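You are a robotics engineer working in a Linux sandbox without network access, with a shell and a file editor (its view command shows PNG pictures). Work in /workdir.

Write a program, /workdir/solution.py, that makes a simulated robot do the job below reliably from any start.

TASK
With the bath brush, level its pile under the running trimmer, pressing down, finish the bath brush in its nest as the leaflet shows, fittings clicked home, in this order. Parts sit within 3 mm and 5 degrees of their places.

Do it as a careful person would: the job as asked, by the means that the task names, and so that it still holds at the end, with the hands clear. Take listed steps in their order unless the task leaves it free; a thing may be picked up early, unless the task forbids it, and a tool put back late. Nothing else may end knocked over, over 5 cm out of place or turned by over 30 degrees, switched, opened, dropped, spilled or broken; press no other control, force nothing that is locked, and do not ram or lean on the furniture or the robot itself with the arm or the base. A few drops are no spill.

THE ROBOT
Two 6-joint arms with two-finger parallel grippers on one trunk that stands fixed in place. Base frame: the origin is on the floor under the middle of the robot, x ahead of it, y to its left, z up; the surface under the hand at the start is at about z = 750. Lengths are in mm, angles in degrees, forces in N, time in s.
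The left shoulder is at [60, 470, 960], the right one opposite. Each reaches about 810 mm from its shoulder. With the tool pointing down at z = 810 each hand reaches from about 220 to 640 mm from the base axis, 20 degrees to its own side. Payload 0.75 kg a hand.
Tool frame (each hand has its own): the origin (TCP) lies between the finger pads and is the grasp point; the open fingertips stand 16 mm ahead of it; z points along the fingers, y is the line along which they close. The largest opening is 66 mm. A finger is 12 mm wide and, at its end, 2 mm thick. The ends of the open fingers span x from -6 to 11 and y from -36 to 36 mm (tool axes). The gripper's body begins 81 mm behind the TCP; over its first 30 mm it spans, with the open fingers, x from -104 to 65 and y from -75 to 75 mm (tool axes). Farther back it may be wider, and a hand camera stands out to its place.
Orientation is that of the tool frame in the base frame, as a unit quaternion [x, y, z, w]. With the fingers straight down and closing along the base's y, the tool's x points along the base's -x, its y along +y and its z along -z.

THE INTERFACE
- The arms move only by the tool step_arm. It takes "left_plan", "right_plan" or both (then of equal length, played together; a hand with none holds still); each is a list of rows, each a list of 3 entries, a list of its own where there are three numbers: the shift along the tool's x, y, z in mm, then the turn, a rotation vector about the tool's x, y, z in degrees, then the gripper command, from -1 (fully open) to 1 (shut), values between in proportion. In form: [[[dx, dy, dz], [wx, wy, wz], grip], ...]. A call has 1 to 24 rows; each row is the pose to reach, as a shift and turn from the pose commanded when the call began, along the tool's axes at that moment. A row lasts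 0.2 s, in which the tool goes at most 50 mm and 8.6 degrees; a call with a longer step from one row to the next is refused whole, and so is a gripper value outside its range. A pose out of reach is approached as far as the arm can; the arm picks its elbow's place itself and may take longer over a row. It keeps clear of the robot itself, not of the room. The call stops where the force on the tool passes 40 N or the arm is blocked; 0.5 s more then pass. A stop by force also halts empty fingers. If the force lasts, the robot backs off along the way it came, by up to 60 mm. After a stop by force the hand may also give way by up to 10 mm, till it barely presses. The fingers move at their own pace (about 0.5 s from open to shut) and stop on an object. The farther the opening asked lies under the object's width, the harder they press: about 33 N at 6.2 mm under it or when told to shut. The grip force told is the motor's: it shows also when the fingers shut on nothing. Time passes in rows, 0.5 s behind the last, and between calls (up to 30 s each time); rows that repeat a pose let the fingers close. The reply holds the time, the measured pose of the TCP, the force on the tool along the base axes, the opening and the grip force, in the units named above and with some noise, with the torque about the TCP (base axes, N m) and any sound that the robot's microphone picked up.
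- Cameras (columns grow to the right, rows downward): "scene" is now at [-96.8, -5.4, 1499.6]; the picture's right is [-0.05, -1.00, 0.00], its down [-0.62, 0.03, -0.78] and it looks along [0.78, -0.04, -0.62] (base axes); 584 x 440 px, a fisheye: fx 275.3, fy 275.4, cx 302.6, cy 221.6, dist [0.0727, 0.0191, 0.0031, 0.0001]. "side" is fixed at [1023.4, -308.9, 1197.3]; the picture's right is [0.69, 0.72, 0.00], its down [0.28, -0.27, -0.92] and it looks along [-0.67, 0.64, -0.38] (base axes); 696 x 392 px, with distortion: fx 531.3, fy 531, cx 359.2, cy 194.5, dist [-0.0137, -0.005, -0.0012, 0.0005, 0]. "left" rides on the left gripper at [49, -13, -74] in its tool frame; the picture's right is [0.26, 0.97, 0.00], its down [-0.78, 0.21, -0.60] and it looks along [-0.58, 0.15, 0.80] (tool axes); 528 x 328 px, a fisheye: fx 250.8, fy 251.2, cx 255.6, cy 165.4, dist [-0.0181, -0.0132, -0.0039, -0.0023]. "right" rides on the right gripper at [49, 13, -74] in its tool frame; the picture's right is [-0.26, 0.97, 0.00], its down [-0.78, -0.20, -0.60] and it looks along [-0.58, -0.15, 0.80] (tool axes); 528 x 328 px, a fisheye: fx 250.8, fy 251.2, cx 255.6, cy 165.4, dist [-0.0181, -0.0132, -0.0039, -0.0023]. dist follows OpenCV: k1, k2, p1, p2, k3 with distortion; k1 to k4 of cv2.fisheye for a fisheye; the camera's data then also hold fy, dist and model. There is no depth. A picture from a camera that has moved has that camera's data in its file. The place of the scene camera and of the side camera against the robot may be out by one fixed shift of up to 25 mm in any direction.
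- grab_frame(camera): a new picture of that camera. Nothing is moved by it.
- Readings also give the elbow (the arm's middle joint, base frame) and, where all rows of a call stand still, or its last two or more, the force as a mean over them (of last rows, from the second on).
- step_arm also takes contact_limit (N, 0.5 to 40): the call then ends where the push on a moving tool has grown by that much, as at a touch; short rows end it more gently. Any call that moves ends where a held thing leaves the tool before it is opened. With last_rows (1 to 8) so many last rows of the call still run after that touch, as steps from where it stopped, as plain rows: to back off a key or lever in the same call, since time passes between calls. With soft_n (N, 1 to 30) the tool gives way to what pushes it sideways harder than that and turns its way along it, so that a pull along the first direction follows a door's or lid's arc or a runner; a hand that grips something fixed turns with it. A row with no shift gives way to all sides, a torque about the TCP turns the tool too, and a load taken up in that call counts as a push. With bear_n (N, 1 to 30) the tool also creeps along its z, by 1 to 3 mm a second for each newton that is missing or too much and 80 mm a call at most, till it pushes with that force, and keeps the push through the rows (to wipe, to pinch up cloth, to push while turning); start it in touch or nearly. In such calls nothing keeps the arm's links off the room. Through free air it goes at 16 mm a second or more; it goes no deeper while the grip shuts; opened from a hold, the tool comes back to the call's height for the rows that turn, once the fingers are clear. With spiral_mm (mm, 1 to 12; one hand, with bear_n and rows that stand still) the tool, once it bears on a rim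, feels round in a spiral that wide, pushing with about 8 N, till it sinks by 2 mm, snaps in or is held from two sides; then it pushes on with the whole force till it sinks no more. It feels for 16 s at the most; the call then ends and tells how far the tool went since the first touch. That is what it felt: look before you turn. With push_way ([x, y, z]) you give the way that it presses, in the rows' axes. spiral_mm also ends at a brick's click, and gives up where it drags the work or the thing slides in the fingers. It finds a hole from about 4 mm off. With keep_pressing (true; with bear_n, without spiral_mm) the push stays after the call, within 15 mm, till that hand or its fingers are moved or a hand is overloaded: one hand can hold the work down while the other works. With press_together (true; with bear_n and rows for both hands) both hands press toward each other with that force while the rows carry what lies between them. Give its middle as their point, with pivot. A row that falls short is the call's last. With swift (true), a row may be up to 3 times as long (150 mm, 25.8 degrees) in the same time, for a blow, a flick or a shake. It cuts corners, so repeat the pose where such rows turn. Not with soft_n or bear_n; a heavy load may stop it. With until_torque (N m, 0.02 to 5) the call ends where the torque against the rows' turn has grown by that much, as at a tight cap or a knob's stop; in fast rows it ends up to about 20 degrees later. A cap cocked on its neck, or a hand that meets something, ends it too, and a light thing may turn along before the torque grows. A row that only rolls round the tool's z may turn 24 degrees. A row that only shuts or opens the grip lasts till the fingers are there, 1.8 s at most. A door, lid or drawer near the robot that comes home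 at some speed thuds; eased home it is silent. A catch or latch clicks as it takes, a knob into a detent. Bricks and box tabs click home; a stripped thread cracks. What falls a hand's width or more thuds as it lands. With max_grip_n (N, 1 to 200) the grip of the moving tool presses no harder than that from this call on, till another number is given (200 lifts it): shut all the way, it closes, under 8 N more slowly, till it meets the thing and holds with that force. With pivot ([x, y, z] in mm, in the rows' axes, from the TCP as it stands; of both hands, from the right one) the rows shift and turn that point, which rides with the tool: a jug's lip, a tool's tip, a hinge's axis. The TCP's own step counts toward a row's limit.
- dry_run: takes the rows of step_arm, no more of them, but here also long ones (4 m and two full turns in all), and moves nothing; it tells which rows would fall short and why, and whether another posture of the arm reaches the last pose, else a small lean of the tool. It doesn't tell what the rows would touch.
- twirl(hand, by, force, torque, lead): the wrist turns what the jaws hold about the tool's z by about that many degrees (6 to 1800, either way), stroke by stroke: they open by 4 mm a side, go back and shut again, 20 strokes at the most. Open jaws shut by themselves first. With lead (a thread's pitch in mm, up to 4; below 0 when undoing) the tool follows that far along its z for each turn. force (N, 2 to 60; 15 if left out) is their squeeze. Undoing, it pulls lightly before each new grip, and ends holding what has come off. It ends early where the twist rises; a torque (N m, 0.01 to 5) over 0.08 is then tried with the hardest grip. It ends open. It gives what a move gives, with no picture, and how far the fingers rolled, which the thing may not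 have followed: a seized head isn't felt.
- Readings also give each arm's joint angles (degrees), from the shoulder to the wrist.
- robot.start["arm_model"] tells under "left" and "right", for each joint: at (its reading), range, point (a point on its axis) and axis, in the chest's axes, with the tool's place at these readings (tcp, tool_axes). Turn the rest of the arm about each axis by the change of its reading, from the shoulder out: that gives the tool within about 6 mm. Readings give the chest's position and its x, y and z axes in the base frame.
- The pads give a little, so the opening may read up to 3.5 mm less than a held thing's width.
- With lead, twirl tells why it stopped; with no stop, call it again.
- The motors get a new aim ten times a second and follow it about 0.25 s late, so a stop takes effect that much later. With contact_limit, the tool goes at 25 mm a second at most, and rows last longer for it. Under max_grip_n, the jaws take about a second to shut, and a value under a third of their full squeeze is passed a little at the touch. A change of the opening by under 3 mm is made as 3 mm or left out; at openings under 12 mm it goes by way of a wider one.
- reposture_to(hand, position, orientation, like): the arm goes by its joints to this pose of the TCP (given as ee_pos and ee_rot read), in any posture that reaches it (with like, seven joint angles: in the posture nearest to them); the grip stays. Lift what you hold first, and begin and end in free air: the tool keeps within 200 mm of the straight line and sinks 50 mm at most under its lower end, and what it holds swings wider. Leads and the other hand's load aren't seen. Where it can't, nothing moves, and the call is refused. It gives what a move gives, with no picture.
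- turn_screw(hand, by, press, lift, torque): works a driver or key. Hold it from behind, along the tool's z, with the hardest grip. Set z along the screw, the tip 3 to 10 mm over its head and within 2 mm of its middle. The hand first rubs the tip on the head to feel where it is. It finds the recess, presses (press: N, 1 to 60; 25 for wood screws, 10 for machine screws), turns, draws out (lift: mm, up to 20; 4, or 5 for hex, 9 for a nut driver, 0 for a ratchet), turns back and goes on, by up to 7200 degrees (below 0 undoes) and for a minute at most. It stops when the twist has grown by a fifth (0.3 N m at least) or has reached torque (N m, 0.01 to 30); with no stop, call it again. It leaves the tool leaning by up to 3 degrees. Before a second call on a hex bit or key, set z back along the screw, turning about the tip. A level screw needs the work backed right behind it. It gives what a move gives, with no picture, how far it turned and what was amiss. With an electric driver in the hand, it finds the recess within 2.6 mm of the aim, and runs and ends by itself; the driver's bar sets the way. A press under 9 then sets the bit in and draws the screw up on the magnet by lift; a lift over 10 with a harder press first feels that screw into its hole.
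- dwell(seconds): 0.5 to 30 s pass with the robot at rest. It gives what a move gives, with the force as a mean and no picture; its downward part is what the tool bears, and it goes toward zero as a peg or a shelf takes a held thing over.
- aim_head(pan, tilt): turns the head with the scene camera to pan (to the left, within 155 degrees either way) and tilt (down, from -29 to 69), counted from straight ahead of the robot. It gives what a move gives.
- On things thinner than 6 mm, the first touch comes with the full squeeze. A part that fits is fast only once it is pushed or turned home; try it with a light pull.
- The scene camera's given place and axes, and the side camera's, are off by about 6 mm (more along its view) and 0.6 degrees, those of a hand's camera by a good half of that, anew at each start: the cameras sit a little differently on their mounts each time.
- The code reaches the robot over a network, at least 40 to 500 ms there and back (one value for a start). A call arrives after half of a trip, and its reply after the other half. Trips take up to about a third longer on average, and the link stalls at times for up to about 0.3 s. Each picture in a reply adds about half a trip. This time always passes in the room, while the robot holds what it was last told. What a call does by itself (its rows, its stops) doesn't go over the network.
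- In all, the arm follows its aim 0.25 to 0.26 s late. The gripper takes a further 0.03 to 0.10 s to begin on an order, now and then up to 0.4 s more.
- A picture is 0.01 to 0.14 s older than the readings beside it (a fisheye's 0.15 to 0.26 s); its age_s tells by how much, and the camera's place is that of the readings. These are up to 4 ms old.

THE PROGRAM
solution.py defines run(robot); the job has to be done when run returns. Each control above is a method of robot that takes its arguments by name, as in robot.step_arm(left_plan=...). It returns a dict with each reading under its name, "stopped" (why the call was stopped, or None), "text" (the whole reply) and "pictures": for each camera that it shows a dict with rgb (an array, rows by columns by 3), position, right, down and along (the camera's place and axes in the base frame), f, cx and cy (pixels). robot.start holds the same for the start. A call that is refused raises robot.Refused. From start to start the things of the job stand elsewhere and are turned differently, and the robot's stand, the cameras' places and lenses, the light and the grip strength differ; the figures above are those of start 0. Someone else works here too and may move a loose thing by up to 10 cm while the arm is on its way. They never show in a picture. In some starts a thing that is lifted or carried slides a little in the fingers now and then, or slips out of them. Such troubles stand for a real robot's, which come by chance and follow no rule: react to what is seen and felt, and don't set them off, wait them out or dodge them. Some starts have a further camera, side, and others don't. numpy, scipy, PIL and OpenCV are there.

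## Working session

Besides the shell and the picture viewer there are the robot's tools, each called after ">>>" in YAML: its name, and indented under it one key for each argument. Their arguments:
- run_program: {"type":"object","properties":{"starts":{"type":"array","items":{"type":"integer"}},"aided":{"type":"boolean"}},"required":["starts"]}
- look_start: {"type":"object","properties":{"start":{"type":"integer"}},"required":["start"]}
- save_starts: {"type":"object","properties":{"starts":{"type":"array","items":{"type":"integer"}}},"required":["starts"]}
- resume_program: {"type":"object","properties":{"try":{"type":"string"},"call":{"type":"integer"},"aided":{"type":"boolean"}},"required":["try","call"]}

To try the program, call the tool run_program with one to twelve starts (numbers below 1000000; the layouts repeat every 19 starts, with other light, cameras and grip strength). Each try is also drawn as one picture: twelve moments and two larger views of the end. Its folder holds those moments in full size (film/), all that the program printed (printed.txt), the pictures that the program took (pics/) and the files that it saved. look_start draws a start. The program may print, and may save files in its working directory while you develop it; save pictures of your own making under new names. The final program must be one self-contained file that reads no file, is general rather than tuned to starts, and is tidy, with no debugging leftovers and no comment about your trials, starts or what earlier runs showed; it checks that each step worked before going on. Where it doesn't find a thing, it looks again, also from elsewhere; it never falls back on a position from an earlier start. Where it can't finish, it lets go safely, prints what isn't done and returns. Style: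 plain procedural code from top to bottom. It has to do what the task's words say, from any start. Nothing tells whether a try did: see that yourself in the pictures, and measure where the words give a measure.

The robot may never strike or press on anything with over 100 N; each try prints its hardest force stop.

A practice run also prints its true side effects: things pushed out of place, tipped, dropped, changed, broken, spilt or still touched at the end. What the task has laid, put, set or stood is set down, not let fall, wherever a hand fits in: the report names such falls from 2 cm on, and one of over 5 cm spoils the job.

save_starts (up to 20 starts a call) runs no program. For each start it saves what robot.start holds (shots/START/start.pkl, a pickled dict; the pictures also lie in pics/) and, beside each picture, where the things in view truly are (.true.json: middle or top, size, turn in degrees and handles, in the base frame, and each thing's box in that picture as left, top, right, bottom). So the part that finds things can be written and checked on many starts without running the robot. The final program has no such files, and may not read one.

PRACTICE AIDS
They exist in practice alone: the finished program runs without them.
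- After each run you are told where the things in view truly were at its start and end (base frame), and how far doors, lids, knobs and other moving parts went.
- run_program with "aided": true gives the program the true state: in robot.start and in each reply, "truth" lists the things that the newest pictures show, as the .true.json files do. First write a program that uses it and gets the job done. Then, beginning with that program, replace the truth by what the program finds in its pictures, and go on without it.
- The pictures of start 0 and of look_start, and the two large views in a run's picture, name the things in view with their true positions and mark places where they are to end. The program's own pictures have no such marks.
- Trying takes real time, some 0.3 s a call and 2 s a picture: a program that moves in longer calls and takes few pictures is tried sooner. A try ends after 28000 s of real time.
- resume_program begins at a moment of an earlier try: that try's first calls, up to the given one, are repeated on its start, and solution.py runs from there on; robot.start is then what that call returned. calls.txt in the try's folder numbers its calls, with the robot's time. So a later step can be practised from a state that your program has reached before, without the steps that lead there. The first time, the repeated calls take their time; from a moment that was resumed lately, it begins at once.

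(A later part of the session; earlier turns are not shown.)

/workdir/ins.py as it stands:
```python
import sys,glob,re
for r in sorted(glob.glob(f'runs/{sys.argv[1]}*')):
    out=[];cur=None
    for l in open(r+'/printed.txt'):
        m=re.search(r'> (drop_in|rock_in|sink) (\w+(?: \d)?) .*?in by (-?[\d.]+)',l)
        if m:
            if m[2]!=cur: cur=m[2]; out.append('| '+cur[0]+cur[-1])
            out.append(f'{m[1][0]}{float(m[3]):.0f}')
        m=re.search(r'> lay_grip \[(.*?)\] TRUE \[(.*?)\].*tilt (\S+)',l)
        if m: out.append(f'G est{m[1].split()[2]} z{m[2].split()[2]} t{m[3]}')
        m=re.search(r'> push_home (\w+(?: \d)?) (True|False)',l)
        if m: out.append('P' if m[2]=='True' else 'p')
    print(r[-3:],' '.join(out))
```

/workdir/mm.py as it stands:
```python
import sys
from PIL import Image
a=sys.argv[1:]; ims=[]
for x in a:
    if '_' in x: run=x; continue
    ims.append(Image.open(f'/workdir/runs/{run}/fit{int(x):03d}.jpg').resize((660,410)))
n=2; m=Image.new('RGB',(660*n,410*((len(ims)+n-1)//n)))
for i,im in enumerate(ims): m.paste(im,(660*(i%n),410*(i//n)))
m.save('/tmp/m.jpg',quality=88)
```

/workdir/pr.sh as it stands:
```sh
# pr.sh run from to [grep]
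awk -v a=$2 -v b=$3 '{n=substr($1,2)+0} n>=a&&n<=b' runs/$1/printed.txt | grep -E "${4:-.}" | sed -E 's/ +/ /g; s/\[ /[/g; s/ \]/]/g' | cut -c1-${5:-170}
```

>>> run_program:
  starts: [304,305,306,307,308,309,310,311,312,313,314,315]

```text
start 304: the program ran to its end; ended at 1156 s after 753 calls; force stops 1, the hardest at 46 N; side effects: none; picture: runs/065_start304/film.png
truly, at the start (base frame, mm): bath brush middle [465.0, 252.0, 789.0], turned -89.0 degrees; work board middle [414.0, 163.0, 762.0], turned -89.0 degrees; wooden grip middle [362.0, 18.0, 771.0], turned -89.0 degrees; brass rivet middle [431.0, 69.0, 780.0], turned -89.0 degrees; brass rivet middle [432.0, 19.0, 780.0], turned -89.0 degrees; brass rivet middle [432.0, -31.0, 780.0], turned -89.0 degrees; red thumb pad middle [486.0, 70.0, 776.0], turned -89.0 degrees; steel eyelet middle [487.0, 20.0, 777.0], turned -89.0 degrees; white hanging loop middle [487.0, -31.0, 784.0], turned -89.0 degrees; rough brush middle [646.0, 331.0, 911.0], turned 60.0 degrees; rough brush middle [644.0, 330.0, 865.0], turned 10.0 degrees; rough brush middle [642.0, 329.0, 819.0], turned -40.0 degrees; trimmed brush middle [636.0, 516.0, 869.0], turned 21.0 degrees; trimmed brush middle [635.0, 515.0, 835.0], turned -16.0 degrees; rough brush middle [639.0, 328.0, 773.0], turned -90.0 degrees; rough brush middle [598.0, 205.0, 773.0], turned 0.0 degrees
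truly, at the end (base frame, mm): bath brush middle [352.0, 247.0, 797.0], turned -91.0 degrees; work board middle [409.0, 194.0, 762.0], turned -91.0 degrees; wooden grip middle [351.0, 200.0, 797.0], turned -91.0 degrees; brass rivet middle [351.0, 227.0, 794.0], turned -74.0 degrees; brass rivet middle [351.0, 200.0, 794.0], turned -91.0 degrees; brass rivet middle [350.0, 172.0, 794.0], turned -97.0 degrees; red thumb pad middle [352.0, 260.0, 790.0], turned 2.0 degrees; steel eyelet middle [350.0, 142.0, 786.0], turned -120.0 degrees; white hanging loop middle [376.0, 142.0, 772.0], turned 34.0 degrees
truly, parts that move: clamp screw turns from 0 (shut) to 180 (open) degrees: 180 at the start, 180 to 180 on the way, 180 at the end; sanding drum turns from 0 (shut) to 360 (open) degrees: 383251 at the start, 383251 to 820263 on the way, 820263 at the end; trimmer head slides from -6 (shut) to 10 (open) mm: -0 at the start, -0 to -0 on the way, -0 at the end

start 305: the program ran to its end; ended at 819 s after 458 calls; force stops 0; side effects: none; picture: runs/065_start305/film.png
truly, at the start (base frame, mm): bath brush middle [374.0, 158.0, 789.0], turned -89.0 degrees; work board middle [323.0, 70.0, 762.0], turned -89.0 degrees; wooden grip middle [269.0, -76.0, 771.0], turned -89.0 degrees; brass rivet middle [339.0, -25.0, 780.0], turned -89.0 degrees; brass rivet middle [339.0, -75.0, 780.0], turned -89.0 degrees; brass rivet middle [340.0, -125.0, 780.0], turned -89.0 degrees; red thumb pad middle [394.0, -25.0, 776.0], turned -89.0 degrees; steel eyelet middle [394.0, -75.0, 777.0], turned -89.0 degrees; white hanging loop middle [395.0, -125.0, 784.0], turned -89.0 degrees; rough brush middle [546.0, 231.0, 911.0], turned 60.0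 degrees; rough brush middle [544.0, 230.0, 865.0], turned 10.0 degrees; rough brush middle [502.0, 106.0, 773.0], turned -5.0 degrees; rough brush middle [542.0, 229.0, 819.0], turned -40.0 degrees; fibre wad middle [493.0, -13.0, 754.0]; rough brush middle [539.0, 228.0, 773.0], turned -90.0 degrees; fibre wad middle [531.0, 28.0, 755.0]
truly, at the end (base frame, mm): bath brush middle [266.0, 157.0, 789.0], turned -89.0 degrees; work board middle [323.0, 70.0, 762.0], turned -89.0 degrees; wooden grip middle [267.0, 109.0, 789.0], turned -89.0 degrees; brass rivet middle [267.0, 137.0, 786.0], turned -96.0 degrees; brass rivet middle [267.0, 109.0, 786.0], turned -73.0 degrees; brass rivet middle [267.0, 82.0, 786.0], turned -75.0 degrees; red thumb pad middle [266.0, 170.0, 782.0], turned 2.0 degrees; steel eyelet middle [268.0, 52.0, 778.0], turned -58.0 degrees; white hanging loop middle [268.0, 52.0, 794.0], turned -90.0 degrees
truly, parts that move: clamp screw turns from 0 (shut) to 180 (open) degrees: 180 at the start, 180 to 180 on the way, 180 at the end; sanding drum turns from 0 (shut) to 360 (open) degrees: 516855 at the start, 516855 to 1.20232e+06 on the way, 1.20232e+06 at the end; trimmer head slides from -6 (shut) to 10 (open) mm: -0 at the start, -0.1 to -0 on the way, -0.1 at the end

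start 306: the program ran to its end; ended at 807 s after 489 calls; force stops 0; side effects: none; picture: runs/065_start306/film.png
truly, at the start (base frame, mm): bath brush middle [417.0, 127.0, 789.0], turned -91.0 degrees; work board middle [363.0, 40.0, 762.0], turned -91.0 degrees; wooden grip middle [304.0, -104.0, 771.0], turned -91.0 degrees; brass rivet middle [375.0, -55.0, 780.0], turned -91.0 degrees; brass rivet middle [374.0, -105.0, 780.0], turned -91.0 degrees; brass rivet middle [373.0, -155.0, 780.0], turned -91.0 degrees; red thumb pad middle [430.0, -57.0, 776.0], turned -91.0 degrees; steel eyelet middle [429.0, -107.0, 777.0], turned -91.0 degrees; white hanging loop middle [428.0, -157.0, 784.0], turned -91.0 degrees; rough brush middle [596.0, 181.0, 911.0], turned 60.0 degrees; rough brush middle [594.0, 180.0, 865.0], turned 10.0 degrees; rough brush middle [592.0, 179.0, 819.0], turned -40.0 degrees; rough brush middle [575.0, 57.0, 773.0], turned 8.0 degrees; fibre wad middle [543.0, -63.0, 754.0]; rough brush middle [589.0, 178.0, 773.0], turned -90.0 degrees; fibre wad middle [533.0, -112.0, 754.0]
truly, at the end (base frame, mm): bath brush middle [311.0, 128.0, 789.0], turned -91.0 degrees; work board middle [363.0, 39.0, 762.0], turned -91.0 degrees; wooden grip middle [310.0, 80.0, 789.0], turned -91.0 degrees; brass rivet middle [310.0, 108.0, 786.0], turned -90.0 degrees; brass rivet middle [310.0, 81.0, 786.0], turned -69.0 degrees; brass rivet middle [309.0, 53.0, 786.0], turned -46.0 degrees; red thumb pad middle [311.0, 141.0, 782.0], turned -45.0 degrees; steel eyelet middle [308.0, 23.0, 778.0], turned -61.0 degrees; white hanging loop middle [308.0, 23.0, 794.0], turned -92.0 degrees
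truly, parts that move: clamp screw turns from 0 (shut) to 180 (open) degrees: 180 at the start, 180 to 180 on the way, 180 at the end; trimmer head slides from -6 (shut) to 10 (open) mm: -0 at the start, -0.1 to -0 on the way, -0.1 at the end; sanding drum turns from 0 (shut) to 360 (open) degrees: 364243 at the start, 364243 to 857674 on the way, 857674 at the end

start 307: the program ran to its end; ended at 1172 s after 660 calls; force stops 2, the hardest at 40 N; side effects: bath eyelet is still touched; picture: runs/065_start307/film.png
truly, at the start (base frame, mm): bath brush middle [403.0, 164.0, 789.0], turned -89.0 degrees; work board middle [352.0, 76.0, 762.0], turned -89.0 degrees; wooden grip middle [300.0, -70.0, 771.0], turned -89.0 degrees; brass rivet middle [369.0, -19.0, 780.0], turned -89.0 degrees; brass rivet middle [370.0, -69.0, 780.0], turned -89.0 degrees; brass rivet middle [371.0, -119.0, 780.0], turned -89.0 degrees; red thumb pad middle [424.0, -18.0, 776.0], turned -89.0 degrees; steel eyelet middle [425.0, -68.0, 777.0], turned -89.0 degrees; white hanging loop middle [426.0, -119.0, 784.0], turned -89.0 degrees; fibre wad middle [533.0, -62.0, 754.0]; fibre wad middle [593.0, -136.0, 756.0]; matted fibre clump middle [581.0, -89.0, 757.0], turned -90.0 degrees; fibre wad middle [603.0, -181.0, 757.0]; rough brush middle [596.0, 231.0, 911.0], turned 60.0 degrees; fibre wad middle [543.0, -13.0, 754.0]; matted fibre clump middle [580.0, -33.0, 761.0], turned -90.0 degrees
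truly, at the end (base frame, mm): bath brush middle [300.0, 169.0, 789.0], turned -88.0 degrees; work board middle [358.0, 82.0, 762.0], turned -88.0 degrees; wooden grip middle [302.0, 121.0, 789.0], turned -88.0 degrees; brass rivet middle [301.0, 149.0, 786.0], turned -102.0 degrees; brass rivet middle [302.0, 122.0, 786.0], turned -72.0 degrees; brass rivet middle [303.0, 94.0, 786.0], turned -54.0 degrees; red thumb pad middle [300.0, 182.0, 782.0], turned 47.0 degrees; steel eyelet middle [302.0, 55.0, 882.0], turned -63.0 degrees; white hanging loop middle [433.0, -109.0, 784.0], turned -98.0 degrees; fibre wad middle [543.0, -13.0, 754.0]; fibre wad middle [533.0, -62.0, 754.0]; rough brush middle [563.0, 106.0, 773.0], turned 2.0 degrees; fibre wad middle [581.0, 28.0, 755.0]; matted fibre clump middle [580.0, -33.0, 761.0], turned -90.0 degrees; matted fibre clump middle [581.0, -89.0, 757.0], turned -90.0 degrees; matted fibre clump middle [601.0, -41.0, 763.0], turned -90.0 degrees
truly, parts that move: clamp screw turns from 0 (shut) to 180 (open) degrees: 180 at the start, 180 to 180 on the way, 180 at the end; sanding drum turns from 0 (shut) to 360 (open) degrees: 338439 at the start, 338439 to 939207 on the way, 939207 at the end; trimmer head slides from -6 (shut) to 10 (open) mm: -0 at the start, -0.1 to -0 on the way, -0.1 at the end

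start 308: the program ran to its end; ended at 771 s after 442 calls; force stops 0; side effects: none; picture: runs/065_start308/film.png
truly, at the start (base frame, mm): bath brush middle [407.0, 192.0, 789.0], turned -86.0 degrees; work board middle [361.0, 100.0, 762.0], turned -86.0 degrees; wooden grip middle [317.0, -48.0, 771.0], turned -86.0 degrees; brass rivet middle [383.0, 7.0, 780.0], turned -86.0 degrees; brass rivet middle [387.0, -43.0, 780.0], turned -86.0 degrees; brass rivet middle [391.0, -93.0, 780.0], turned -86.0 degrees; red thumb pad middle [438.0, 11.0, 776.0], turned -86.0 degrees; steel eyelet middle [442.0, -39.0, 777.0], turned -86.0 degrees; white hanging loop middle [446.0, -89.0, 784.0], turned -86.0 degrees; rough brush middle [596.0, 231.0, 911.0], turned 60.0 degrees; rough brush middle [594.0, 230.0, 865.0], turned 10.0 degrees; rough brush middle [592.0, 229.0, 819.0], turned -40.0 degrees; fibre wad middle [533.0, -62.0, 754.0]; rough brush middle [550.0, 110.0, 773.0], turned 1.0 degrees; trimmed brush middle [586.0, 416.0, 869.0], turned 21.0 degrees; rough brush middle [589.0, 228.0, 773.0], turned -90.0 degrees
truly, at the end (base frame, mm): bath brush middle [302.0, 185.0, 789.0], turned -86.0 degrees; work board middle [362.0, 100.0, 762.0], turned -86.0 degrees; wooden grip middle [306.0, 138.0, 789.0], turned -86.0 degrees; brass rivet middle [303.0, 165.0, 786.0], turned -99.0 degrees; brass rivet middle [305.0, 138.0, 786.0], turned -88.0 degrees; brass rivet middle [307.0, 110.0, 786.0], turned -71.0 degrees; red thumb pad middle [301.0, 198.0, 782.0], turned 34.0 degrees; steel eyelet middle [309.0, 80.0, 778.0], turned -56.0 degrees; white hanging loop middle [309.0, 80.0, 794.0], turned -86.0 degrees
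truly, parts that move: clamp screw turns from 0 (shut) to 180 (open) degrees: 180 at the start, 180 to 180 on the way, 180 at the end; sanding drum turns from 0 (shut) to 360 (open) degrees: 341175 at the start, 341175 to 934944 on the way, 934944 at the end; trimmer head slides from -6 (shut) to 10 (open) mm: -0 at the start, -0.1 to -0 on the way, -0.1 at the end

start 309: the program ran to its end; ended at 1525 s after 708 calls; force stops 4, the hardest at 40 N; side effects: none; picture: runs/065_start309/film.png
truly, at the start (base frame, mm): bath brush middle [447.0, 31.0, 789.0], turned -89.0 degrees; work board middle [397.0, -58.0, 762.0], turned -89.0 degrees; wooden grip middle [345.0, -204.0, 771.0], turned -89.0 degrees; brass rivet middle [414.0, -153.0, 780.0], turned -89.0 degrees; brass rivet middle [415.0, -203.0, 780.0], turned -89.0 degrees; brass rivet middle [416.0, -253.0, 780.0], turned -89.0 degrees; red thumb pad middle [469.0, -151.0, 776.0], turned -89.0 degrees; steel eyelet middle [470.0, -201.0, 777.0], turned -89.0 degrees; white hanging loop middle [471.0, -252.0, 784.0], turned -89.0 degrees; fibre wad middle [583.0, -162.0, 754.0]; fibre wad middle [643.0, -236.0, 756.0]; fibre wad middle [653.0, -281.0, 757.0]; matted fibre clump middle [631.0, -189.0, 757.0], turned -90.0 degrees; fibre wad middle [593.0, -113.0, 754.0]; matted fibre clump middle [667.0, -210.0, 759.0], turned -90.0 degrees; matted fibre clump middle [630.0, -133.0, 761.0], turned -90.0 degrees
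truly, at the end (base frame, mm): bath brush middle [341.0, 29.0, 789.0], turned -89.0 degrees; work board middle [397.0, -58.0, 762.0], turned -89.0 degrees; wooden grip middle [341.0, -19.0, 789.0], turned -89.0 degrees; brass rivet middle [341.0, 9.0, 786.0], turned -64.0 degrees; brass rivet middle [342.0, -19.0, 786.0], turned -66.0 degrees; brass rivet middle [342.0, -46.0, 786.0], turned -60.0 degrees; red thumb pad middle [340.0, 42.0, 782.0], turned -59.0 degrees; steel eyelet middle [343.0, -76.0, 778.0], turned -59.0 degrees; white hanging loop middle [343.0, -77.0, 794.0], turned -89.0 degrees; bath brush leaflet middle [400.0, 472.0, 883.0], turned -77.0 degrees
truly, parts that move: clamp screw turns from 0 (shut) to 180 (open) degrees: 180 at the start, 180 to 180 on the way, 180 at the end; trimmer head slides from -6 (shut) to 10 (open) mm: -0 at the start, -0.2 to -0 on the way, -0.2 at the end; sanding drum turns from 0 (shut) to 360 (open) degrees: 1.00988e+06 at the start, 1.00988e+06 to 3.11637e+06 on the way, 3.11637e+06 at the end

start 310: the program ran to its end; ended at 982 s after 672 calls; force stops 0; side effects: none; picture: runs/065_start310/film.png
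truly, at the start (base frame, mm): bath brush middle [445.0, 157.0, 789.0], turned -89.0 degrees; work board middle [394.0, 68.0, 762.0], turned -89.0 degrees; wooden grip middle [341.0, -77.0, 771.0], turned -89.0 degrees; brass rivet middle [410.0, -27.0, 780.0], turned -89.0 degrees; brass rivet middle [411.0, -77.0, 780.0], turned -89.0 degrees; brass rivet middle [411.0, -127.0, 780.0], turned -89.0 degrees; red thumb pad middle [465.0, -26.0, 776.0], turned -89.0 degrees; steel eyelet middle [466.0, -76.0, 777.0], turned -89.0 degrees; white hanging loop middle [466.0, -126.0, 784.0], turned -89.0 degrees; rough brush middle [646.0, 231.0, 911.0], turned 60.0 degrees; fibre wad middle [583.0, -62.0, 754.0]; rough brush middle [644.0, 230.0, 865.0], turned 10.0 degrees; rough brush middle [598.0, 105.0, 773.0], turned 0.0 degrees; fibre wad middle [593.0, -13.0, 754.0]; rough brush middle [642.0, 229.0, 819.0], turned -40.0 degrees; matted fibre clump middle [631.0, -89.0, 757.0], turned -90.0 degrees
truly, at the end (base frame, mm): bath brush middle [338.0, 155.0, 789.0], turned -89.0 degrees; work board middle [395.0, 68.0, 762.0], turned -89.0 degrees; wooden grip middle [338.0, 107.0, 789.0], turned -89.0 degrees; brass rivet middle [338.0, 135.0, 786.0], turned -74.0 degrees; brass rivet middle [339.0, 107.0, 786.0], turned -75.0 degrees; brass rivet middle [339.0, 80.0, 786.0], turned -74.0 degrees; red thumb pad middle [338.0, 168.0, 782.0], turned 60.0 degrees; steel eyelet middle [340.0, 50.0, 778.0], turned -60.0 degrees; white hanging loop middle [340.0, 49.0, 794.0], turned -90.0 degrees
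truly, parts that move: clamp screw turns from 0 (shut) to 180 (open) degrees: 180 at the start, 180 to 180 on the way, 180 at the end; trimmer head slides from -6 (shut) to 10 (open) mm: -0 at the start, -0.1 to -0 on the way, -0.1 at the end; sanding drum turns from 0 (shut) to 360 (open) degrees: 373949 at the start, 373949 to 845463 on the way, 845463 at the end

start 311: the program ran to its end; ended at 768 s after 432 calls; force stops 0; side effects: none; picture: runs/065_start311/film.png
truly, at the start (base frame, mm): bath brush middle [453.0, 113.0, 789.0], turned -92.0 degrees; work board middle [398.0, 27.0, 762.0], turned -92.0 degrees; wooden grip middle [339.0, -117.0, 771.0], turned -92.0 degrees; brass rivet middle [410.0, -69.0, 780.0], turned -92.0 degrees; brass rivet middle [409.0, -119.0, 780.0], turned -92.0 degrees; brass rivet middle [407.0, -169.0, 780.0], turned -92.0 degrees; red thumb pad middle [465.0, -71.0, 776.0], turned -92.0 degrees; steel eyelet middle [464.0, -121.0, 777.0], turned -92.0 degrees; white hanging loop middle [462.0, -171.0, 784.0], turned -92.0 degrees; fibre wad middle [583.0, -112.0, 754.0]; matted fibre clump middle [631.0, -139.0, 757.0], turned -90.0 degrees; rough brush middle [646.0, 181.0, 911.0], turned 60.0 degrees; fibre wad middle [643.0, -186.0, 756.0]; fibre wad middle [593.0, -63.0, 754.0]; fibre wad middle [653.0, -231.0, 757.0]; matted fibre clump middle [630.0, -83.0, 761.0], turned -90.0 degrees
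truly, at the end (base frame, mm): bath brush middle [346.0, 115.0, 789.0], turned -92.0 degrees; work board middle [398.0, 26.0, 762.0], turned -92.0 degrees; wooden grip middle [345.0, 67.0, 789.0], turned -92.0 degrees; brass rivet middle [346.0, 95.0, 786.0], turned -77.0 degrees; brass rivet middle [345.0, 68.0, 786.0], turned -57.0 degrees; brass rivet middle [344.0, 40.0, 786.0], turned -75.0 degrees; red thumb pad middle [347.0, 128.0, 782.0], turned -62.0 degrees; steel eyelet middle [343.0, 10.0, 778.0], turned -61.0 degrees; white hanging loop middle [343.0, 10.0, 794.0], turned -92.0 degrees
truly, parts that move: clamp screw turns from 0 (shut) to 180 (open) degrees: 180 at the start, 180 to 180 on the way, 180 at the end; trimmer head slides from -6 (shut) to 10 (open) mm: -0 at the start, -0.1 to -0 on the way, -0.1 at the end; sanding drum turns from 0 (shut) to 360 (open) degrees: 444048 at the start, 444048 to 1.05927e+06 on the way, 1.05927e+06 at the end

start 312: the program ran to its end; ended at 954 s after 536 calls; force stops 1, the hardest at 40 N; side effects: none; picture: runs/065_start312/film.png
truly, at the start (base frame, mm): bath brush middle [402.0, 135.0, 789.0], turned -88.0 degrees; work board middle [354.0, 45.0, 762.0], turned -88.0 degrees; wooden grip middle [304.0, -102.0, 771.0], turned -88.0 degrees; brass rivet middle [372.0, -50.0, 780.0], turned -88.0 degrees; brass rivet middle [374.0, -100.0, 780.0], turned -88.0 degrees; brass rivet middle [376.0, -150.0, 780.0], turned -88.0 degrees; red thumb pad middle [427.0, -48.0, 776.0], turned -88.0 degrees; steel eyelet middle [429.0, -98.0, 777.0], turned -88.0 degrees; white hanging loop middle [431.0, -148.0, 784.0], turned -88.0 degrees; fibre wad middle [533.0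, -62.0, 754.0]; fibre wad middle [543.0, -13.0, 754.0]; matted fibre clump middle [581.0, -89.0, 757.0], turned -90.0 degrees; matted fibre clump middle [580.0, -33.0, 761.0], turned -90.0 degrees; fibre wad middle [593.0, -136.0, 756.0]; fibre wad middle [603.0, -181.0, 757.0]; matted fibre clump middle [601.0, -41.0, 763.0], turned -90.0 degrees
truly, at the end (base frame, mm): bath brush middle [294.0, 128.0, 789.0], turned -88.0 degrees; work board middle [353.0, 44.0, 762.0], turned -88.0 degrees; wooden grip middle [295.0, 81.0, 789.0], turned -88.0 degrees; brass rivet middle [295.0, 108.0, 786.0], turned -72.0 degrees; brass rivet middle [296.0, 81.0, 786.0], turned -72.0 degrees; brass rivet middle [297.0, 53.0, 786.0], turned -74.0 degrees; red thumb pad middle [293.0, 141.0, 782.0], turned -37.0 degrees; steel eyelet middle [298.0, 23.0, 778.0], turned -55.0 degrees; white hanging loop middle [298.0, 23.0, 794.0], turned -89.0 degrees
truly, parts that move: clamp screw turns from 0 (shut) to 180 (open) degrees: 180 at the start, 180 to 180 on the way, 180 at the end; sanding drum turns from 0 (shut) to 360 (open) degrees: 408768 at the start, 408768 to 1.01642e+06 on the way, 1.01642e+06 at the end; trimmer head slides from -6 (shut) to 10 (open) mm: -0 at the start, -0.1 to -0 on the way, -0.1 at the end

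start 313: the program ran to its end; ended at 829 s after 512 calls; force stops 1, the hardest at 40 N; side effects: none; picture: runs/065_start313/film.png
truly, at the start (base frame, mm): bath brush middle [371.0, 226.0, 789.0], turned -91.0 degrees; work board middle [318.0, 139.0, 762.0], turned -91.0 degrees; wooden grip middle [261.0, -5.0, 771.0], turned -91.0 degrees; brass rivet middle [332.0, 44.0, 780.0], turned -91.0 degrees; brass rivet middle [331.0, -6.0, 780.0], turned -91.0 degrees; brass rivet middle [330.0, -56.0, 780.0], turned -91.0 degrees; red thumb pad middle [387.0, 43.0, 776.0], turned -91.0 degrees; steel eyelet middle [386.0, -7.0, 777.0], turned -91.0 degrees; white hanging loop middle [385.0, -58.0, 784.0], turned -91.0 degrees; rough brush middle [546.0, 281.0, 911.0], turned 60.0 degrees; rough brush middle [544.0, 280.0, 865.0], turned 10.0 degrees; rough brush middle [542.0, 279.0, 819.0], turned -40.0 degrees; clamp screw middle [672.0, 313.0, 1052.0], turned to 180.0 degrees (shut 0.0, open 180.0); fibre wad middle [483.0, -12.0, 754.0]; rough brush middle [499.0, 155.0, 773.0], turned -1.0 degrees; trimmed brush middle [537.0, 466.0, 869.0], turned 21.0 degrees
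truly, at the end (base frame, mm): bath brush middle [266.0, 227.0, 789.0], turned -91.0 degrees; work board middle [319.0, 137.0, 762.0], turned -91.0 degrees; wooden grip middle [265.0, 179.0, 789.0], turned -91.0 degrees; brass rivet middle [174.0, 249.0, 755.0], turned 144.0 degrees; brass rivet middle [330.0, -10.0, 781.0], turned -169.0 degrees; brass rivet middle [333.0, -59.0, 780.0], turned -91.0 degrees; red thumb pad middle [387.0, 42.0, 776.0], turned -76.0 degrees; steel eyelet middle [388.0, -9.0, 777.0], turned -82.0 degrees; white hanging loop middle [387.0, -59.0, 784.0], turned -91.0 degrees
truly, parts that move: clamp screw turns from 0 (shut) to 180 (open) degrees: 180 at the start, 180 to 180 on the way, 180 at the end; sanding drum turns from 0 (shut) to 360 (open) degrees: 314880 at the start, 314880 to 934771 on the way, 934771 at the end; trimmer head slides from -6 (shut) to 10 (open) mm: -0 at the start, -0 to -0 on the way, -0 at the end

start 314: the program ran to its end; ended at 968 s after 677 calls; force stops 0; side effects: none; picture: runs/065_start314/film.png
truly, at the start (base frame, mm): bath brush middle [444.0, 102.0, 789.0], turned -89.0 degrees; work board middle [394.0, 13.0, 762.0], turned -89.0 degrees; wooden grip middle [340.0, -133.0, 771.0], turned -89.0 degrees; brass rivet middle [410.0, -82.0, 780.0], turned -89.0 degrees; brass rivet middle [410.0, -132.0, 780.0], turned -89.0 degrees; brass rivet middle [411.0, -182.0, 780.0], turned -89.0 degrees; red thumb pad middle [465.0, -81.0, 776.0], turned -89.0 degrees; steel eyelet middle [465.0, -131.0, 777.0], turned -89.0 degrees; white hanging loop middle [466.0, -181.0, 784.0], turned -89.0 degrees; rough brush middle [646.0, 181.0, 911.0], turned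 60.0 degrees; rough brush middle [644.0, 180.0, 865.0], turned 10.0 degrees; rough brush middle [642.0, 179.0, 819.0], turned -40.0 degrees; fibre wad middle [583.0, -112.0, 754.0]; rough brush middle [610.0, 56.0, 773.0], turned -11.0 degrees; rough brush middle [639.0, 178.0, 773.0], turned -90.0 degrees; matted fibre clump middle [631.0, -139.0, 757.0], turned -90.0 degrees
truly, at the end (base frame, mm): bath brush middle [338.0, 99.0, 789.0], turned -89.0 degrees; work board middle [394.0, 13.0, 762.0], turned -89.0 degrees; wooden grip middle [339.0, 52.0, 789.0], turned -89.0 degrees; brass rivet middle [339.0, 79.0, 786.0], turned -72.0 degrees; brass rivet middle [339.0, 52.0, 786.0], turned -69.0 degrees; brass rivet middle [339.0, 24.0, 786.0], turned -60.0 degrees; red thumb pad middle [338.0, 112.0, 782.0], turned -61.0 degrees; steel eyelet middle [340.0, -6.0, 778.0], turned -74.0 degrees; white hanging loop middle [340.0, -6.0, 794.0], turned -90.0 degrees
truly, parts that move: clamp screw turns from 0 (shut) to 180 (open) degrees: 180 at the start, 180 to 180 on the way, 180 at the end; trimmer head slides from -6 (shut) to 10 (open) mm: -0 at the start, -0.1 to -0 on the way, -0.1 at the end; sanding drum turns from 0 (shut) to 360 (open) degrees: 535718 at the start, 535718 to 943267 on the way, 943267 at the end

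start 315: the program ran to its end; ended at 586 s after 357 calls; force stops 0; side effects: bath rivet is still touched; picture: runs/065_start315/film.png
truly, at the start (base frame, mm): bath brush middle [460.0, 183.0, 789.0], turned -93.0 degrees; work board middle [404.0, 98.0, 762.0], turned -93.0 degrees; wooden grip middle [341.0, -44.0, 771.0], turned -93.0 degrees; brass rivet middle [414.0, 2.0, 780.0], turned -93.0 degrees; brass rivet middle [411.0, -48.0, 780.0], turned -93.0 degrees; brass rivet middle [408.0, -98.0, 780.0], turned -93.0 degrees; red thumb pad middle [469.0, -1.0, 776.0], turned -93.0 degrees; steel eyelet middle [466.0, -51.0, 777.0], turned -93.0 degrees; white hanging loop middle [463.0, -101.0, 784.0], turned -93.0 degrees; fibre wad middle [583.0, -12.0, 754.0]; rough brush middle [646.0, 281.0, 911.0], turned 60.0 degrees; rough brush middle [585.0, 158.0, 773.0], turned -3.0 degrees; rough brush middle [644.0, 280.0, 865.0], turned 10.0 degrees; fibre wad middle [593.0, 37.0, 754.0]; matted fibre clump middle [631.0, -39.0, 757.0], turned -90.0 degrees; fibre wad middle [643.0, -86.0, 756.0]
truly, at the end (base frame, mm): bath brush middle [353.0, 187.0, 789.0], turned -93.0 degrees; work board middle [404.0, 97.0, 762.0], turned -93.0 degrees; wooden grip middle [350.0, 139.0, 789.0], turned -93.0 degrees; brass rivet middle [359.0, 161.0, 936.0], turned -99.0 degrees; brass rivet middle [411.0, -48.0, 780.0], turned -93.0 degrees; brass rivet middle [409.0, -98.0, 780.0], turned -93.0 degrees; red thumb pad middle [469.0, -1.0, 776.0], turned -93.0 degrees; steel eyelet middle [466.0, -51.0, 777.0], turned -93.0 degrees; white hanging loop middle [464.0, -101.0, 784.0], turned -93.0 degrees; rough brush middle [585.0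, 158.0, 773.0], turned -3.0 degrees; rough brush middle [646.0, 281.0, 911.0], turned 60.0 degrees; rough brush middle [644.0, 280.0, 865.0], turned 10.0 degrees; fibre wad middle [593.0, 37.0, 754.0]; rough brush middle [642.0, 279.0, 819.0], turned -40.0 degrees; fibre wad middle [583.0, -12.0, 754.0]; fibre wad middle [631.0, 78.0, 755.0]
truly, parts that move: clamp screw turns from 0 (shut) to 180 (open) degrees: 180 at the start, 180 to 180 on the way, 180 at the end; sanding drum turns from 0 (shut) to 360 (open) degrees: 295152 at the start, 295152 to 899664 on the way, 899664 at the end; trimmer head slides from -6 (shut) to 10 (open) mm: -0 at the start, -0 to -0 on the way, -0 at the end
```

```bash
cd /workdir; python ins.py 065 | cut -c1-330; for s in 304 305 306 307 308 309 310 311 312 313 314 315; do echo "== $s" $(grep -E "RAISED|TEXT.*stopped" runs/065_start$s/printed.txt | awk '{if($1!=p)print; p=$1}' | sed -E 's/ +/ /g; s/; the commanded.*//; s/RAISED (Trouble|Lost)//; s/TEXT //; s/ [0-9]+s\]/]/' | cut -c1-100 | head -7); done
```

```text
304 | r1 d4 s20 P | r2 d4 s19 P | r3 d4 s19 P | pd d2 s9 P | et r6 s14 P | lp r2 d3 s8 r-11 d-11 r-11 d-11 r-12 d-12 r-12 d-11 r-12 d-12 r-12 d-11 r6 s7 d3 s4 r3 s3 d3 s6
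305 | r1 d4 s20 P | r2 d4 s20 P | r3 d5 s20 P | pd d3 s9 P | et r8 s15 P | lp r6 s12
306 | r1 d1 r6 s19 P | r2 d1 r0 d7 s20 P | r3 d5 s21 P | pd d3 s9 p p p P | et r7 s15 P | lp r5 s12
307 | r1 d5 s21 P | r2 d1 s19 P | r3 d8 s20 P | pd d2 r6 s10 P | et r1 r1 r1 s4 r3 s9 r8 r9 r-4 r4 r6 s4 r5 s5 r5 s4 r4 s3 r2 r2 s2 r1 r4 s2 r2 r8 s9 r3 s11
308 | r1 d3 s20 P | r2 d4 s21 P | r3 d11 s20 P | pd d2 s2 r6 s10 P | et r7 s16 P | lp r7 s12
309 | r1 d3 s21 P | r2 d0 r6 s19 P | r3 d4 s20 P | pd d3 s10 P | et r7 s15 P | lp r4 s11
310 | r1 d5 s19 P | r2 d7 s21 P | r3 d6 s20 P | pd d4 s10 P | et r7 s15 P | lp r7 s12
311 | r1 d6 s19 P | r2 d0 r10 s20 P | r3 d4 s19 P | pd d2 s9 P | et r7 s15 P | lp r7 s11
312 | r1 d4 s20 P | r2 d5 s20 P | r3 d4 s21 P | pd d2 s11 p p p p d3 s10 P | et r1 s14 P | lp r5 s12
313 
314 | r1 d7 s20 P | r2 d8 s21 P | r3 d8 s20 P | pd d6 s10 P | et r7 s15 P | lp r7 s12
315 | r1 d1 r6 s12 d1 r1 d1 r7 s14 d4 s13 r7 s13
== 304 [510] > fit_part ('the loop does not go into its hole') [580] stopped in row 3 (left hand): the force on the tool passed its limit at 46 N (the readings are [587] > fit_part ('the loop has not clicked home') [639] > fit_part ('the loop is out of reach') [714] > fit_part ('the loop is out of reach') [751] > fit_part ('the loop is out of reach')
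== 305 [51] stopped in row 5 (left hand): the held thing left the tool
== 306
== 307 [459] > sink ('the right arm cannot reach') [484] > sink ('the eyelet is not where it was') [498] stopped in row 18 (right hand): the force on the tool passed its limit at 40 N (the readings a [502] stopped in row 12 (right hand): the force on the tool passed its limit at 40 N (the readings a [654] > fit_part ('the eyelet does not go into its hole') [656] > carry ('the left arm cannot reach') [658] > carry ('the left arm cannot reach')
== 308
== 309 [54] stopped in row 9 (left hand): the force on the tool passed its limit at 40 N (the readings are [57] stopped in row 7 (left hand): the force on the tool passed its limit at 40 N (the readings are [60] stopped in row 4 (left hand): the force on the tool passed its limit at 40 N (the readings are [63] stopped in row 5 (left hand): the force on the tool passed its limit at 40 N (the readings are [66] > aim ('the brush is not where it was') [71] > carry ('the brush is not where it was')
== 310 [335] > lay_grip ('the grip does not sink into its bed') [445] > lay_grip ('the grip does not sink into its bed')
== 311
== 312 [402] stopped in row 4 (right hand): the force on the tool passed its limit at 40 N (the readings ar [417] > fit_part ('the pad has not clicked home')
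== 313 [183] stopped in row 5 (left hand): the held thing left the tool [278] > take ('the rivet 1 cannot be grasped') [346] > take ('the rivet 1 cannot be grasped') [399] > take ('the rivet 1 cannot be grasped') [463] > take ('the rivet 1 cannot be grasped') [508] stopped in row 23 (right hand): the force on the tool passed its limit at 40 N (the readings a
== 314 [32] stopped in row 8 (left hand): the held thing left the tool [33] > carry ('the brush has left the fingers') [271] stopped in row 3 (right hand): the held thing left the tool [272] > lay_grip ('the grip has left the fingers') [411] > lay_grip ('the grip does not sink into its bed')
== 315 [337] > aim ('the left arm cannot reach') [341] > carry ('the left arm cannot reach') [345] > carry ('the rivet 1 is not where it was') [349] > carry ('the left arm cannot reach') [353] > carry ('the rivet 1 is not where it was') [357] > carry ('the rivet 1 is not where it was')
```

```bash
cd /workdir && echo 305; bash pr.sh 065_start305 46 62 "." 150 | grep -v "jaws"; echo 309; bash pr.sh 065_start309 46 72 "." 150 | grep -v "jaws"
```

```text
305
[46 82s] drive l [352 168 773] miss [0.6 -1.3 0.1] F [-4 2 4] w 55.7 q [36 24 122 59 23 -98]
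[48 83s] look l l-1.00 l+0.83 bd0.85 bh0.87 held [109.6 -0.1 7.5 -46.7 0.5 -173.6]
[48 83s] > take left brush in hand [109.6 -0.1 7.5 -46.7 0.5 -173.6] w 33.6 
[49 87s] drive l [353 167 795] miss [1.6 0.2 -0.4] F [1 0 -8] w 33.6 q [36 20 122 53 25 -92]
[50 87s] look l l-1.00 l+1.00 bd0.85 bh0.88 held [109.4 -0.1 7.4 -46.6 0.6 -173.6]
[51 87s] TEXT stopped in row 5 (left hand): the held thing left the tool; the commanded pose is now the measured one
[51 90s] drive l [348 132 883] miss [-93.8 -85.8 -137.4] F [0 0 0] w 0.0 q [38 11 117 48 35 -80]
[51 90s] > carry RAISED Trouble('the left arm was stopped on its way')
[52 92s] > put_back left
[53 94s] drive l [351 126 916] miss [3.2 -3.9 6.8] F [1 0 -5] w 50.2 q [38 8 114 45 38 -74]
[55 98s] drive l [111 265 1099] miss [0.1 0.1 -0.1] F [2 1 -3] w 50.2 q [75 -30 108 0 95 30]
[56 102s] drive r [282 -15 953] miss [1.4 -0.1 -0.1] F [-5 -7 -2] w 65.9 q [63 18 85 1 59 -9]
[57 102s] seek brush 1.0 [367.1 45.4 765.7 -0.3 0.2 98.7]
[57 102s] > find brush board [23.4 48.1 0. -0. -0. -172.4] 
[57 102s] > carrying_grasp 112.0 30 [10. 45. -175.] [123. 59. 23.]
[57 102s] > choose brush left tilt 0 [51. 35. 93. -2. 50. -28.] [49. 34. 96. -2. 49. -31.] cost 5
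[57 102s] > choose brush left tilt 0 [51. 35. 93. -2. 50. -28.] [49. 34. 96. -2. 49. -31.] cost 5
[58 107s] drive r [119 -258 1098] miss [1.7 -0.4 -2.1] F [3 4 3] w 65.9 q [75 -30 109 0 95 30]
[59 111s] drive l [356 122 816] miss [0.4 -0.8 -0.3] F [-6 6 1] w 56.3 q [51 31 91 -1 57 -28]
[60 111s] look l l-1.00 l+0.78 bd0.79 bh0.91 r10.72 r20.86 r30.73 et0.90 lp0.28 
[61 114s] drive l [355 124 775] miss [0.5 0.9 -0.5] F [0 0 3] w 56.3 q [50 35 93 -2 50 -28]
[62 114s] look l l-1.00 l+1.00 bd0.86 bh0.88 r20.73 r30.83 
309
[46 91s] look l l-0.86 l+0.45 bd0.46 bh0.61 gp0.55 tr0.37 r20.38 r30.97 pd0.01 
[47 93s] drive l [356 4 772] miss [-1.4 -0.2 -0.4] F [0 -2 2] w 56.0 q [70 42 109 52 -40 -27]
[49 95s] look l bd0.33 bh0.80 gp0.62 tr0.46 r10.62 r20.87 r30.91 lp0.42 held [136.6 -0.1 6. 90.5 -0.1 155.2]
[49 95s] > take left brush in hand [136.6 -0.1 6. 90.5 -0.1 155.2] w 33.6 
[50 98s] drive l [356 3 794] miss [-1.3 -1.3 0.4] F [3 -6 -9] w 33.6 q [70 38 110 54 -39 -31]
[51 98s] look l bd0.69 bh0.82 gp0.52 tr0.48 r10.79 r20.89 r30.88 pd0.70 et0.41 lp0.61 held [136.4 -0.1 6. 90.5 -0.1 155.1]
[52 105s] drive l [554 184 1010] miss [0.9 0.8 -1.7] F [9 -6 -3] w 33.6 q [31 10 105 3 3 -6]
[53 105s] look l bh0.83 tr0.51 held [136.6 -0.1 5.4 95.5 -0.2 152.1]
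[53 105s] > carry brush in hand [136.6 -0.1 5.4 95.5 -0.2 152.1] 
[54 105s] TEXT stopped in row 9 (left hand): the force on the tool passed its limit at 40 N (the readings are from after the stop); the commanded pose
[54 108s] drive l [607 181 980] miss [-1.3 31.1 -20.2] F [9 -4 -2] w 35.1 q [29 21 95 3 2 -4]
[55 108s] look l bh0.23 tr0.45 held [136.6 -0.1 5.4 95.9 -0.5 151.9]
[56 108s] look l bh0.80 tr0.51 held [132.8 0.4 6.3 93.5 -4. 148.7]
[57 108s] TEXT stopped in row 7 (left hand): the force on the tool passed its limit at 40 N (the readings are from after the stop); the commanded pose
[57 113s] drive l [615 182 996] miss [3.9 33.1 -4.3] F [2 -2 0] w 34.8 q [29 20 94 1 4 -4]
[58 113s] look l bh0.02 tr0.38 held [132.7 0.4 6.3 93.3 -4. 148.9]
[59 113s] look l bh0.59 tr0.49 held [129.7 0.5 7.7 103.1 -6.4 143.3]
[59 113s] > aim brush [-200.8 132.3 -19.8 12. -6.4 154.6] 
[60 113s] TEXT stopped in row 4 (left hand): the force on the tool passed its limit at 40 N (the readings are from after the stop); the commanded pose
[60 117s] drive l [636 196 994] miss [-16. 72. -4.3] F [6 -3 -1] w 34.5 q [27 22 92 -1 1 -1]
[61 117s] look l bh0.08 tr0.49 held [129.9 0.5 7.8 103.9 -6.3 142.7]
[62 117s] look l bh0.67 tr0.50 held [124.2 0.8 9.6 103. -4.6 142.4]
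[63 117s] TEXT stopped in row 5 (left hand): the force on the tool passed its limit at 40 N (the readings are from after the stop); the commanded pose
[63 120s] drive l [656 203 1004] miss [-0.6 81.9 3.6] F [10 -4 -2] w 33.9 q [26 24 89 0 -1 -2]
[64 120s] look l bh0.02 tr0.42 held [124.2 0.8 9.6 103. -4.5 142.5]
[65 120s] look l bh0.18 tr0.46 held [127.8 0.2 12.2 110.8 -4.6 137.7]
[66 120s] look l bh0.13 tr0.49 held [120.6 0.5 13.2 110.5 -2.1 139.2]
[66 120s] > aim RAISED Lost('the brush is not where it was')
[67 127s] drive l [655 199 1045] miss [-1.7 -3.3 19.9] F [2 -1 -6] w 33.6 q [26 21 86 1 2 -3]
[69 128s] look l bh0.06 tr0.41 held [123. 1. 9.9 98.8 -4. 145.2]
[70 128s] look l l-0.34 bh0.13 tr0.41 held [123. 0.9 12.1 -102.9 -3. -146.8]
[71 128s] look l l-0.12 l+0.06 bh0.16 tr0.44 held [119.4 0.6 -3.1 -108.1 3.5 -141.1]
[71 128s] > carry RAISED Lost('the brush is not where it was')
[72 137s] drive l [362 -5 802] miss [-1.3 -1.4 1.3] F [-2 6 3] w 33.6 q [69 42 112 36 -52 -17]
```

```bash
cd /workdir && python mm.py 065_start309 53 56 59 62; grep -E "carrying_grasp|seek trimmer|seek leaflet" runs/065_start309/printed.txt | head -5 | cut -c1-150; grep -m1 "TEXT stopped" runs/065_start309/printed.txt | cut -c1-400; ls runs/065_start309/film
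```

```text
[22 36s] seek trimmer 0.67 [948.3  -6.8 989.4   0.   -0.4   0.7]
[22 36s] seek leaflet 0.72 [311.8 447.5 750.    0.    0.    6.8]
[24 36s] > carrying_grasp 136.0 60 [  10.   72. -124.] [108.  53. -39.]
[78 152s] > carrying_grasp 130.0 60 [  10.   72. -124.] [108.  53. -39.]
[451 1056s] > carrying_grasp 130.0 60 [  10.   72. -124.] [108.  53. -39.]
[54 105s]    TEXT stopped in row 9 (left hand): the force on the tool passed its limit at 40 N (the readings are from after the stop); the commanded pose is now the measured one
00_0s.png
01_53s.png
02_88s.png
03_149s.png
04_241s.png
05_340s.png
06_531s.png
07_698s.png
08_867s.png
09_1070s.png
10_1252s.png
11_1525s.png
```

View /tmp/m.jpg

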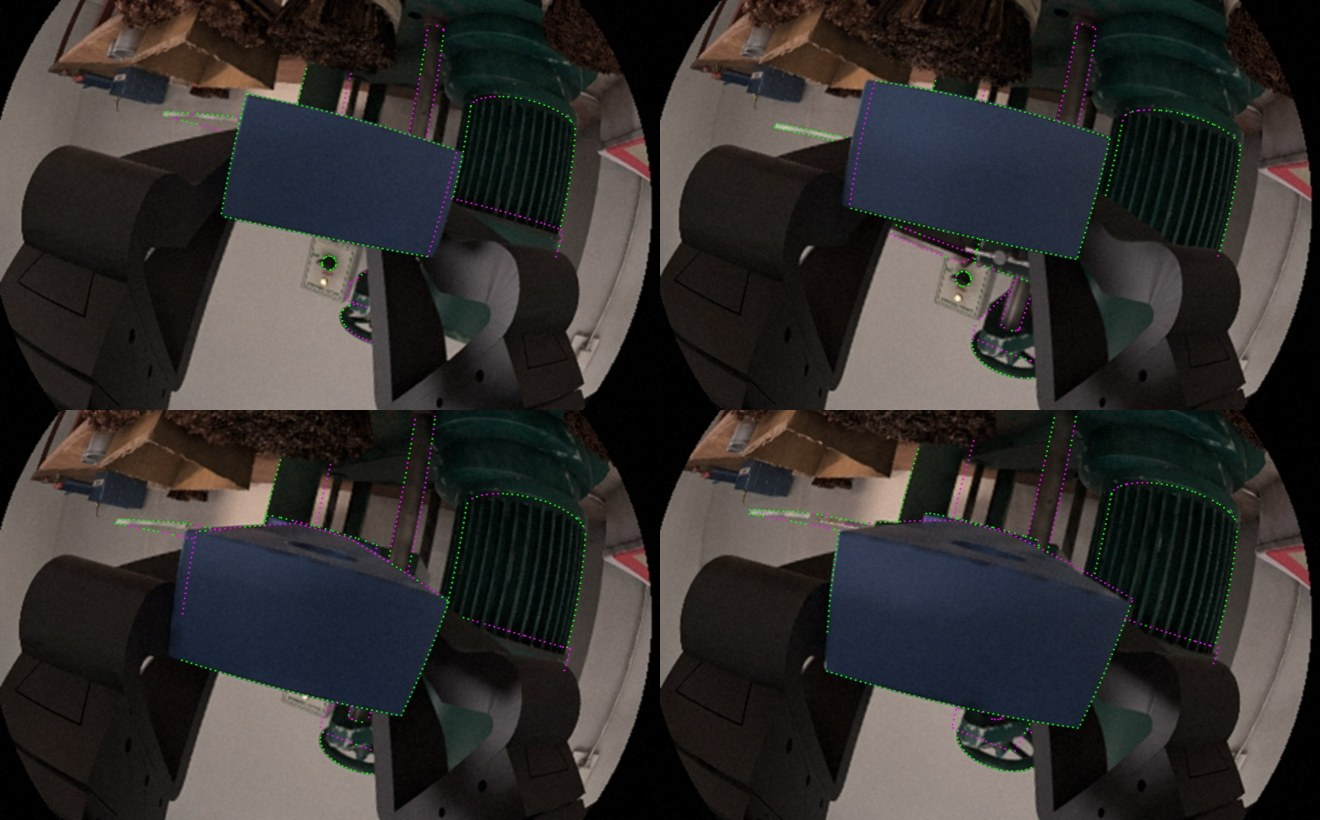

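```bash
cd /workdir; f(){ sed -E 's/ +/ /g; s/\[ /[/g; s/ \]/]/g; s/ [0-9]+s\]/]/'; }; for s in 310 314 315; do echo == $s; awk '/> choose grip/{p=1} /> choose rivet 1/{p=0} p' runs/065_start$s/printed.txt | f | awk '/choose|take |lay_grip|let_go/{print substr($0,1,130)} /  ?at /{split($0,a," "); if(a[5]<4.5){printf "%s %s %s %s %s %s %s| ",a[1],a[3],a[4],a[5],a[6],a[7],a[8]; if(++n%4==0)print ""}}' | head -24; done
```

```text
== 310
[226] > choose grip left tilt 8 [61. 62. 40. 4. 71. 152.] [50. 29. 100. 7. 45. 137.] cost 47
[235] > take left grip in hand [0.2 0.1 1.1 12.9 -0.2 -179.5] w 23.3 
[244] [0.4 2.9 2.2 0.1 0.3 -0.]| [251] [5.4 -2.9 2.2 -0.2 0.2 0.4]| [258] [-0.5 2.8 2.7 0.1 0.1 -0.1]| [267] [2.3 -3. 1.8 0.1 0.2 0.]| 
[276] [3.8 2.9 2.5 0.4 0.1 0.1]| [283] [-0.3 -3. 2. 0. 0.2 -0.1]| [290] [4.3 2.9 2.9 0.5 -0.2 -0.2]| [299] [-0.4 -3. 1.8 -0. 0.1 -0.3]| 
[308] [5. -3.3 2.2 -0. -0.2 0.1]| [315] [0.2 3.4 2.4 0.3 0.3 -0.3]| [324] [0.5 -3. 2.1 0.1 0.1 0.2]| [333] [6. -2.9 2.2 0.3 -0.2 0.3]| 
[335] > lay_grip RAISED Trouble('the grip does not sink into its bed')
[346] [3. 2.8 2.8 0.5 -0.1 -0.2]| [355] [4.7 -3. 2.1 -0.1 -0.2 0.]| [362] [0.2 2.8 2.7 0.2 0. -0.2]| [371] [1.9 -0.3 4.2 0.4 -0.5 0.4]| 
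[380] [4.5 3. 2.9 0.3 0.1 0.]| [389] [4.8 -3.9 2.3 -0. -0.3 0.2]| [398] [5.1 -3. 2.2 0.2 -0.3 -0.4]| [407] [0.8 2.9 2.6 0.5 -0.4 0.6]| 
[416] [0.6 -4.7 2. -0.1 -0.1 -0.4]| [425] [4.3 4.2 2.6 0.2 0.1 -0.]| [434] [-0.5 2.9 2.6 0.5 -0.3 0.7]| [443] [3.9 -0.1 3.3 0.3 -0.5 0.9]| 
[445] > lay_grip RAISED Trouble('the grip does not sink into its bed')
[458] > choose grip left tilt 16 [61. 56. 53. 7. 57. -30.] [48. 28. 104. 17. 38. -53.] cost 42
[465] > take left grip in hand [0.8 0.2 4.4 -0.5 -15.7 -0.] w 23.5 
[474] [2.6 0.1 1.7 -0.1 -1.4 -0.2]| [483] [0.8 -0. 0.3 -0.2 0.5 -0.4]| [486] > let_go grip [0.5 -0.4 0.3 -1.1 1.2 -0.2] 
[486] > lay_grip [0.5 -0.4 0.3 -1.1 1.2 -0.2] 
== 314
[233] > choose grip right tilt 8 [48. 30. 104. 8. 41. -45.] [61. 54. 52. 3. 67. -28.] cost 29
[242] > take right grip in hand [-2.2 -0.1 4.2 11.9 0.3 179.6] w 23.5 
[251] [-0.5 -1.6 4.1 -0.4 -0.1 0.4]| [254] [-2.5 -0.3 2.5 -0.1 0.5 -0.2]| [261] [-4.5 0.3 2.1 0.2 1. -0.3]| [270] [-4.4 0.2 1.5 0.1 1.3 0.1]| 
[272] > lay_grip RAISED Lost('the grip has left the fingers')
[289] > choose grip left tilt 0 [57. 42. 76. -2. 63. -46.] [58. 41. 77. -3. 60. -31.] cost 9
[299] [-5.7 6.9 3. -1.4 0.5 -13.2]| [299] > take left grip in hand [0.6 0.1 3. 0.3 -0.4 -0.1] w 23.5 
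[310] [0.2 1.7 3.4 0.2 0.9 -0.]| [319] [3. 0.3 3.1 0.4 0.7 -0.1]| [328] [3.8 0.2 3. 0.2 0.7 -0.5]| 
[337] [3.7 0.4 2.7 0.1 0.7 -0.2]| [346] [1.5 0.7 2.6 0.1 1.1 -0.3]| [355] [4. 0.5 1.3 0.1 -0.5 -0.]| [364] [4.9 0.6 2.4 0.1 1. -0.]| 
[373] [1.1 0.5 1.5 0.1 1.2 0.]| [379] [0.2 0.6 4.4 0.1 -0.2 -0.1]| [382] [2.1 0.4 1.2 0.6 1.4 -0.2]| [391] [2.4 0.6 1.2 0.1 0.6 -0.1]| 
[400] [2.2 0.4 1.3 0. 0.9 -0.3]| [409] [5.7 0.5 1.5 0.2 -0.5 -0.2]| [411] > lay_grip RAISED Trouble('the grip does not sink into its bed')
[423] > choose grip left tilt 0 [56. 42. 76. -1. 63. -47.] [58. 41. 77. -4. 60. -31.] cost 9
[431] > take left grip in hand [0.9 0.1 4. -0.1 0.1 0.1] w 23.7 
[442] [-0. 1. 3.4 0.3 0.9 0.2]| [451] [4.5 0.2 2.6 0.2 -0.3 -0.3]| 
[460] [3.5 2.7 3.6 0.2 1. -0.2]| [469] [3.6 0.2 1.7 0.2 -0.8 -0.2]| [478] [4.5 0.5 2.7 0.1 0.8 -0.2]| [487] [1.8 0.5 0.2 -0. 1.3 -0.2]| 
[490] > let_go grip [1.1 0.2 -0.1 0.1 1.8 0.3] 
[490] > lay_grip [1.1 0.2 -0.1 0.1 1.8 0.3] 
== 315
[212] > choose grip left tilt 0 [63. 60. 44. -3. 73. 152.] [51. 30. 99. -3. 48. 139.] cost 27
[221] > take left grip in hand [2.4 0.2 6. 1.2 -0.2 -179.7] w 23.2 
[230] [1.3 0.1 0.7 0. -0.6 -0.]| [233] > let_go grip [0.8 0.2 0.4 0.1 -0.9 -0.2] 
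[233] > lay_grip [0.8 0.2 0.4 0.1 -0.9 -0.2] 
```

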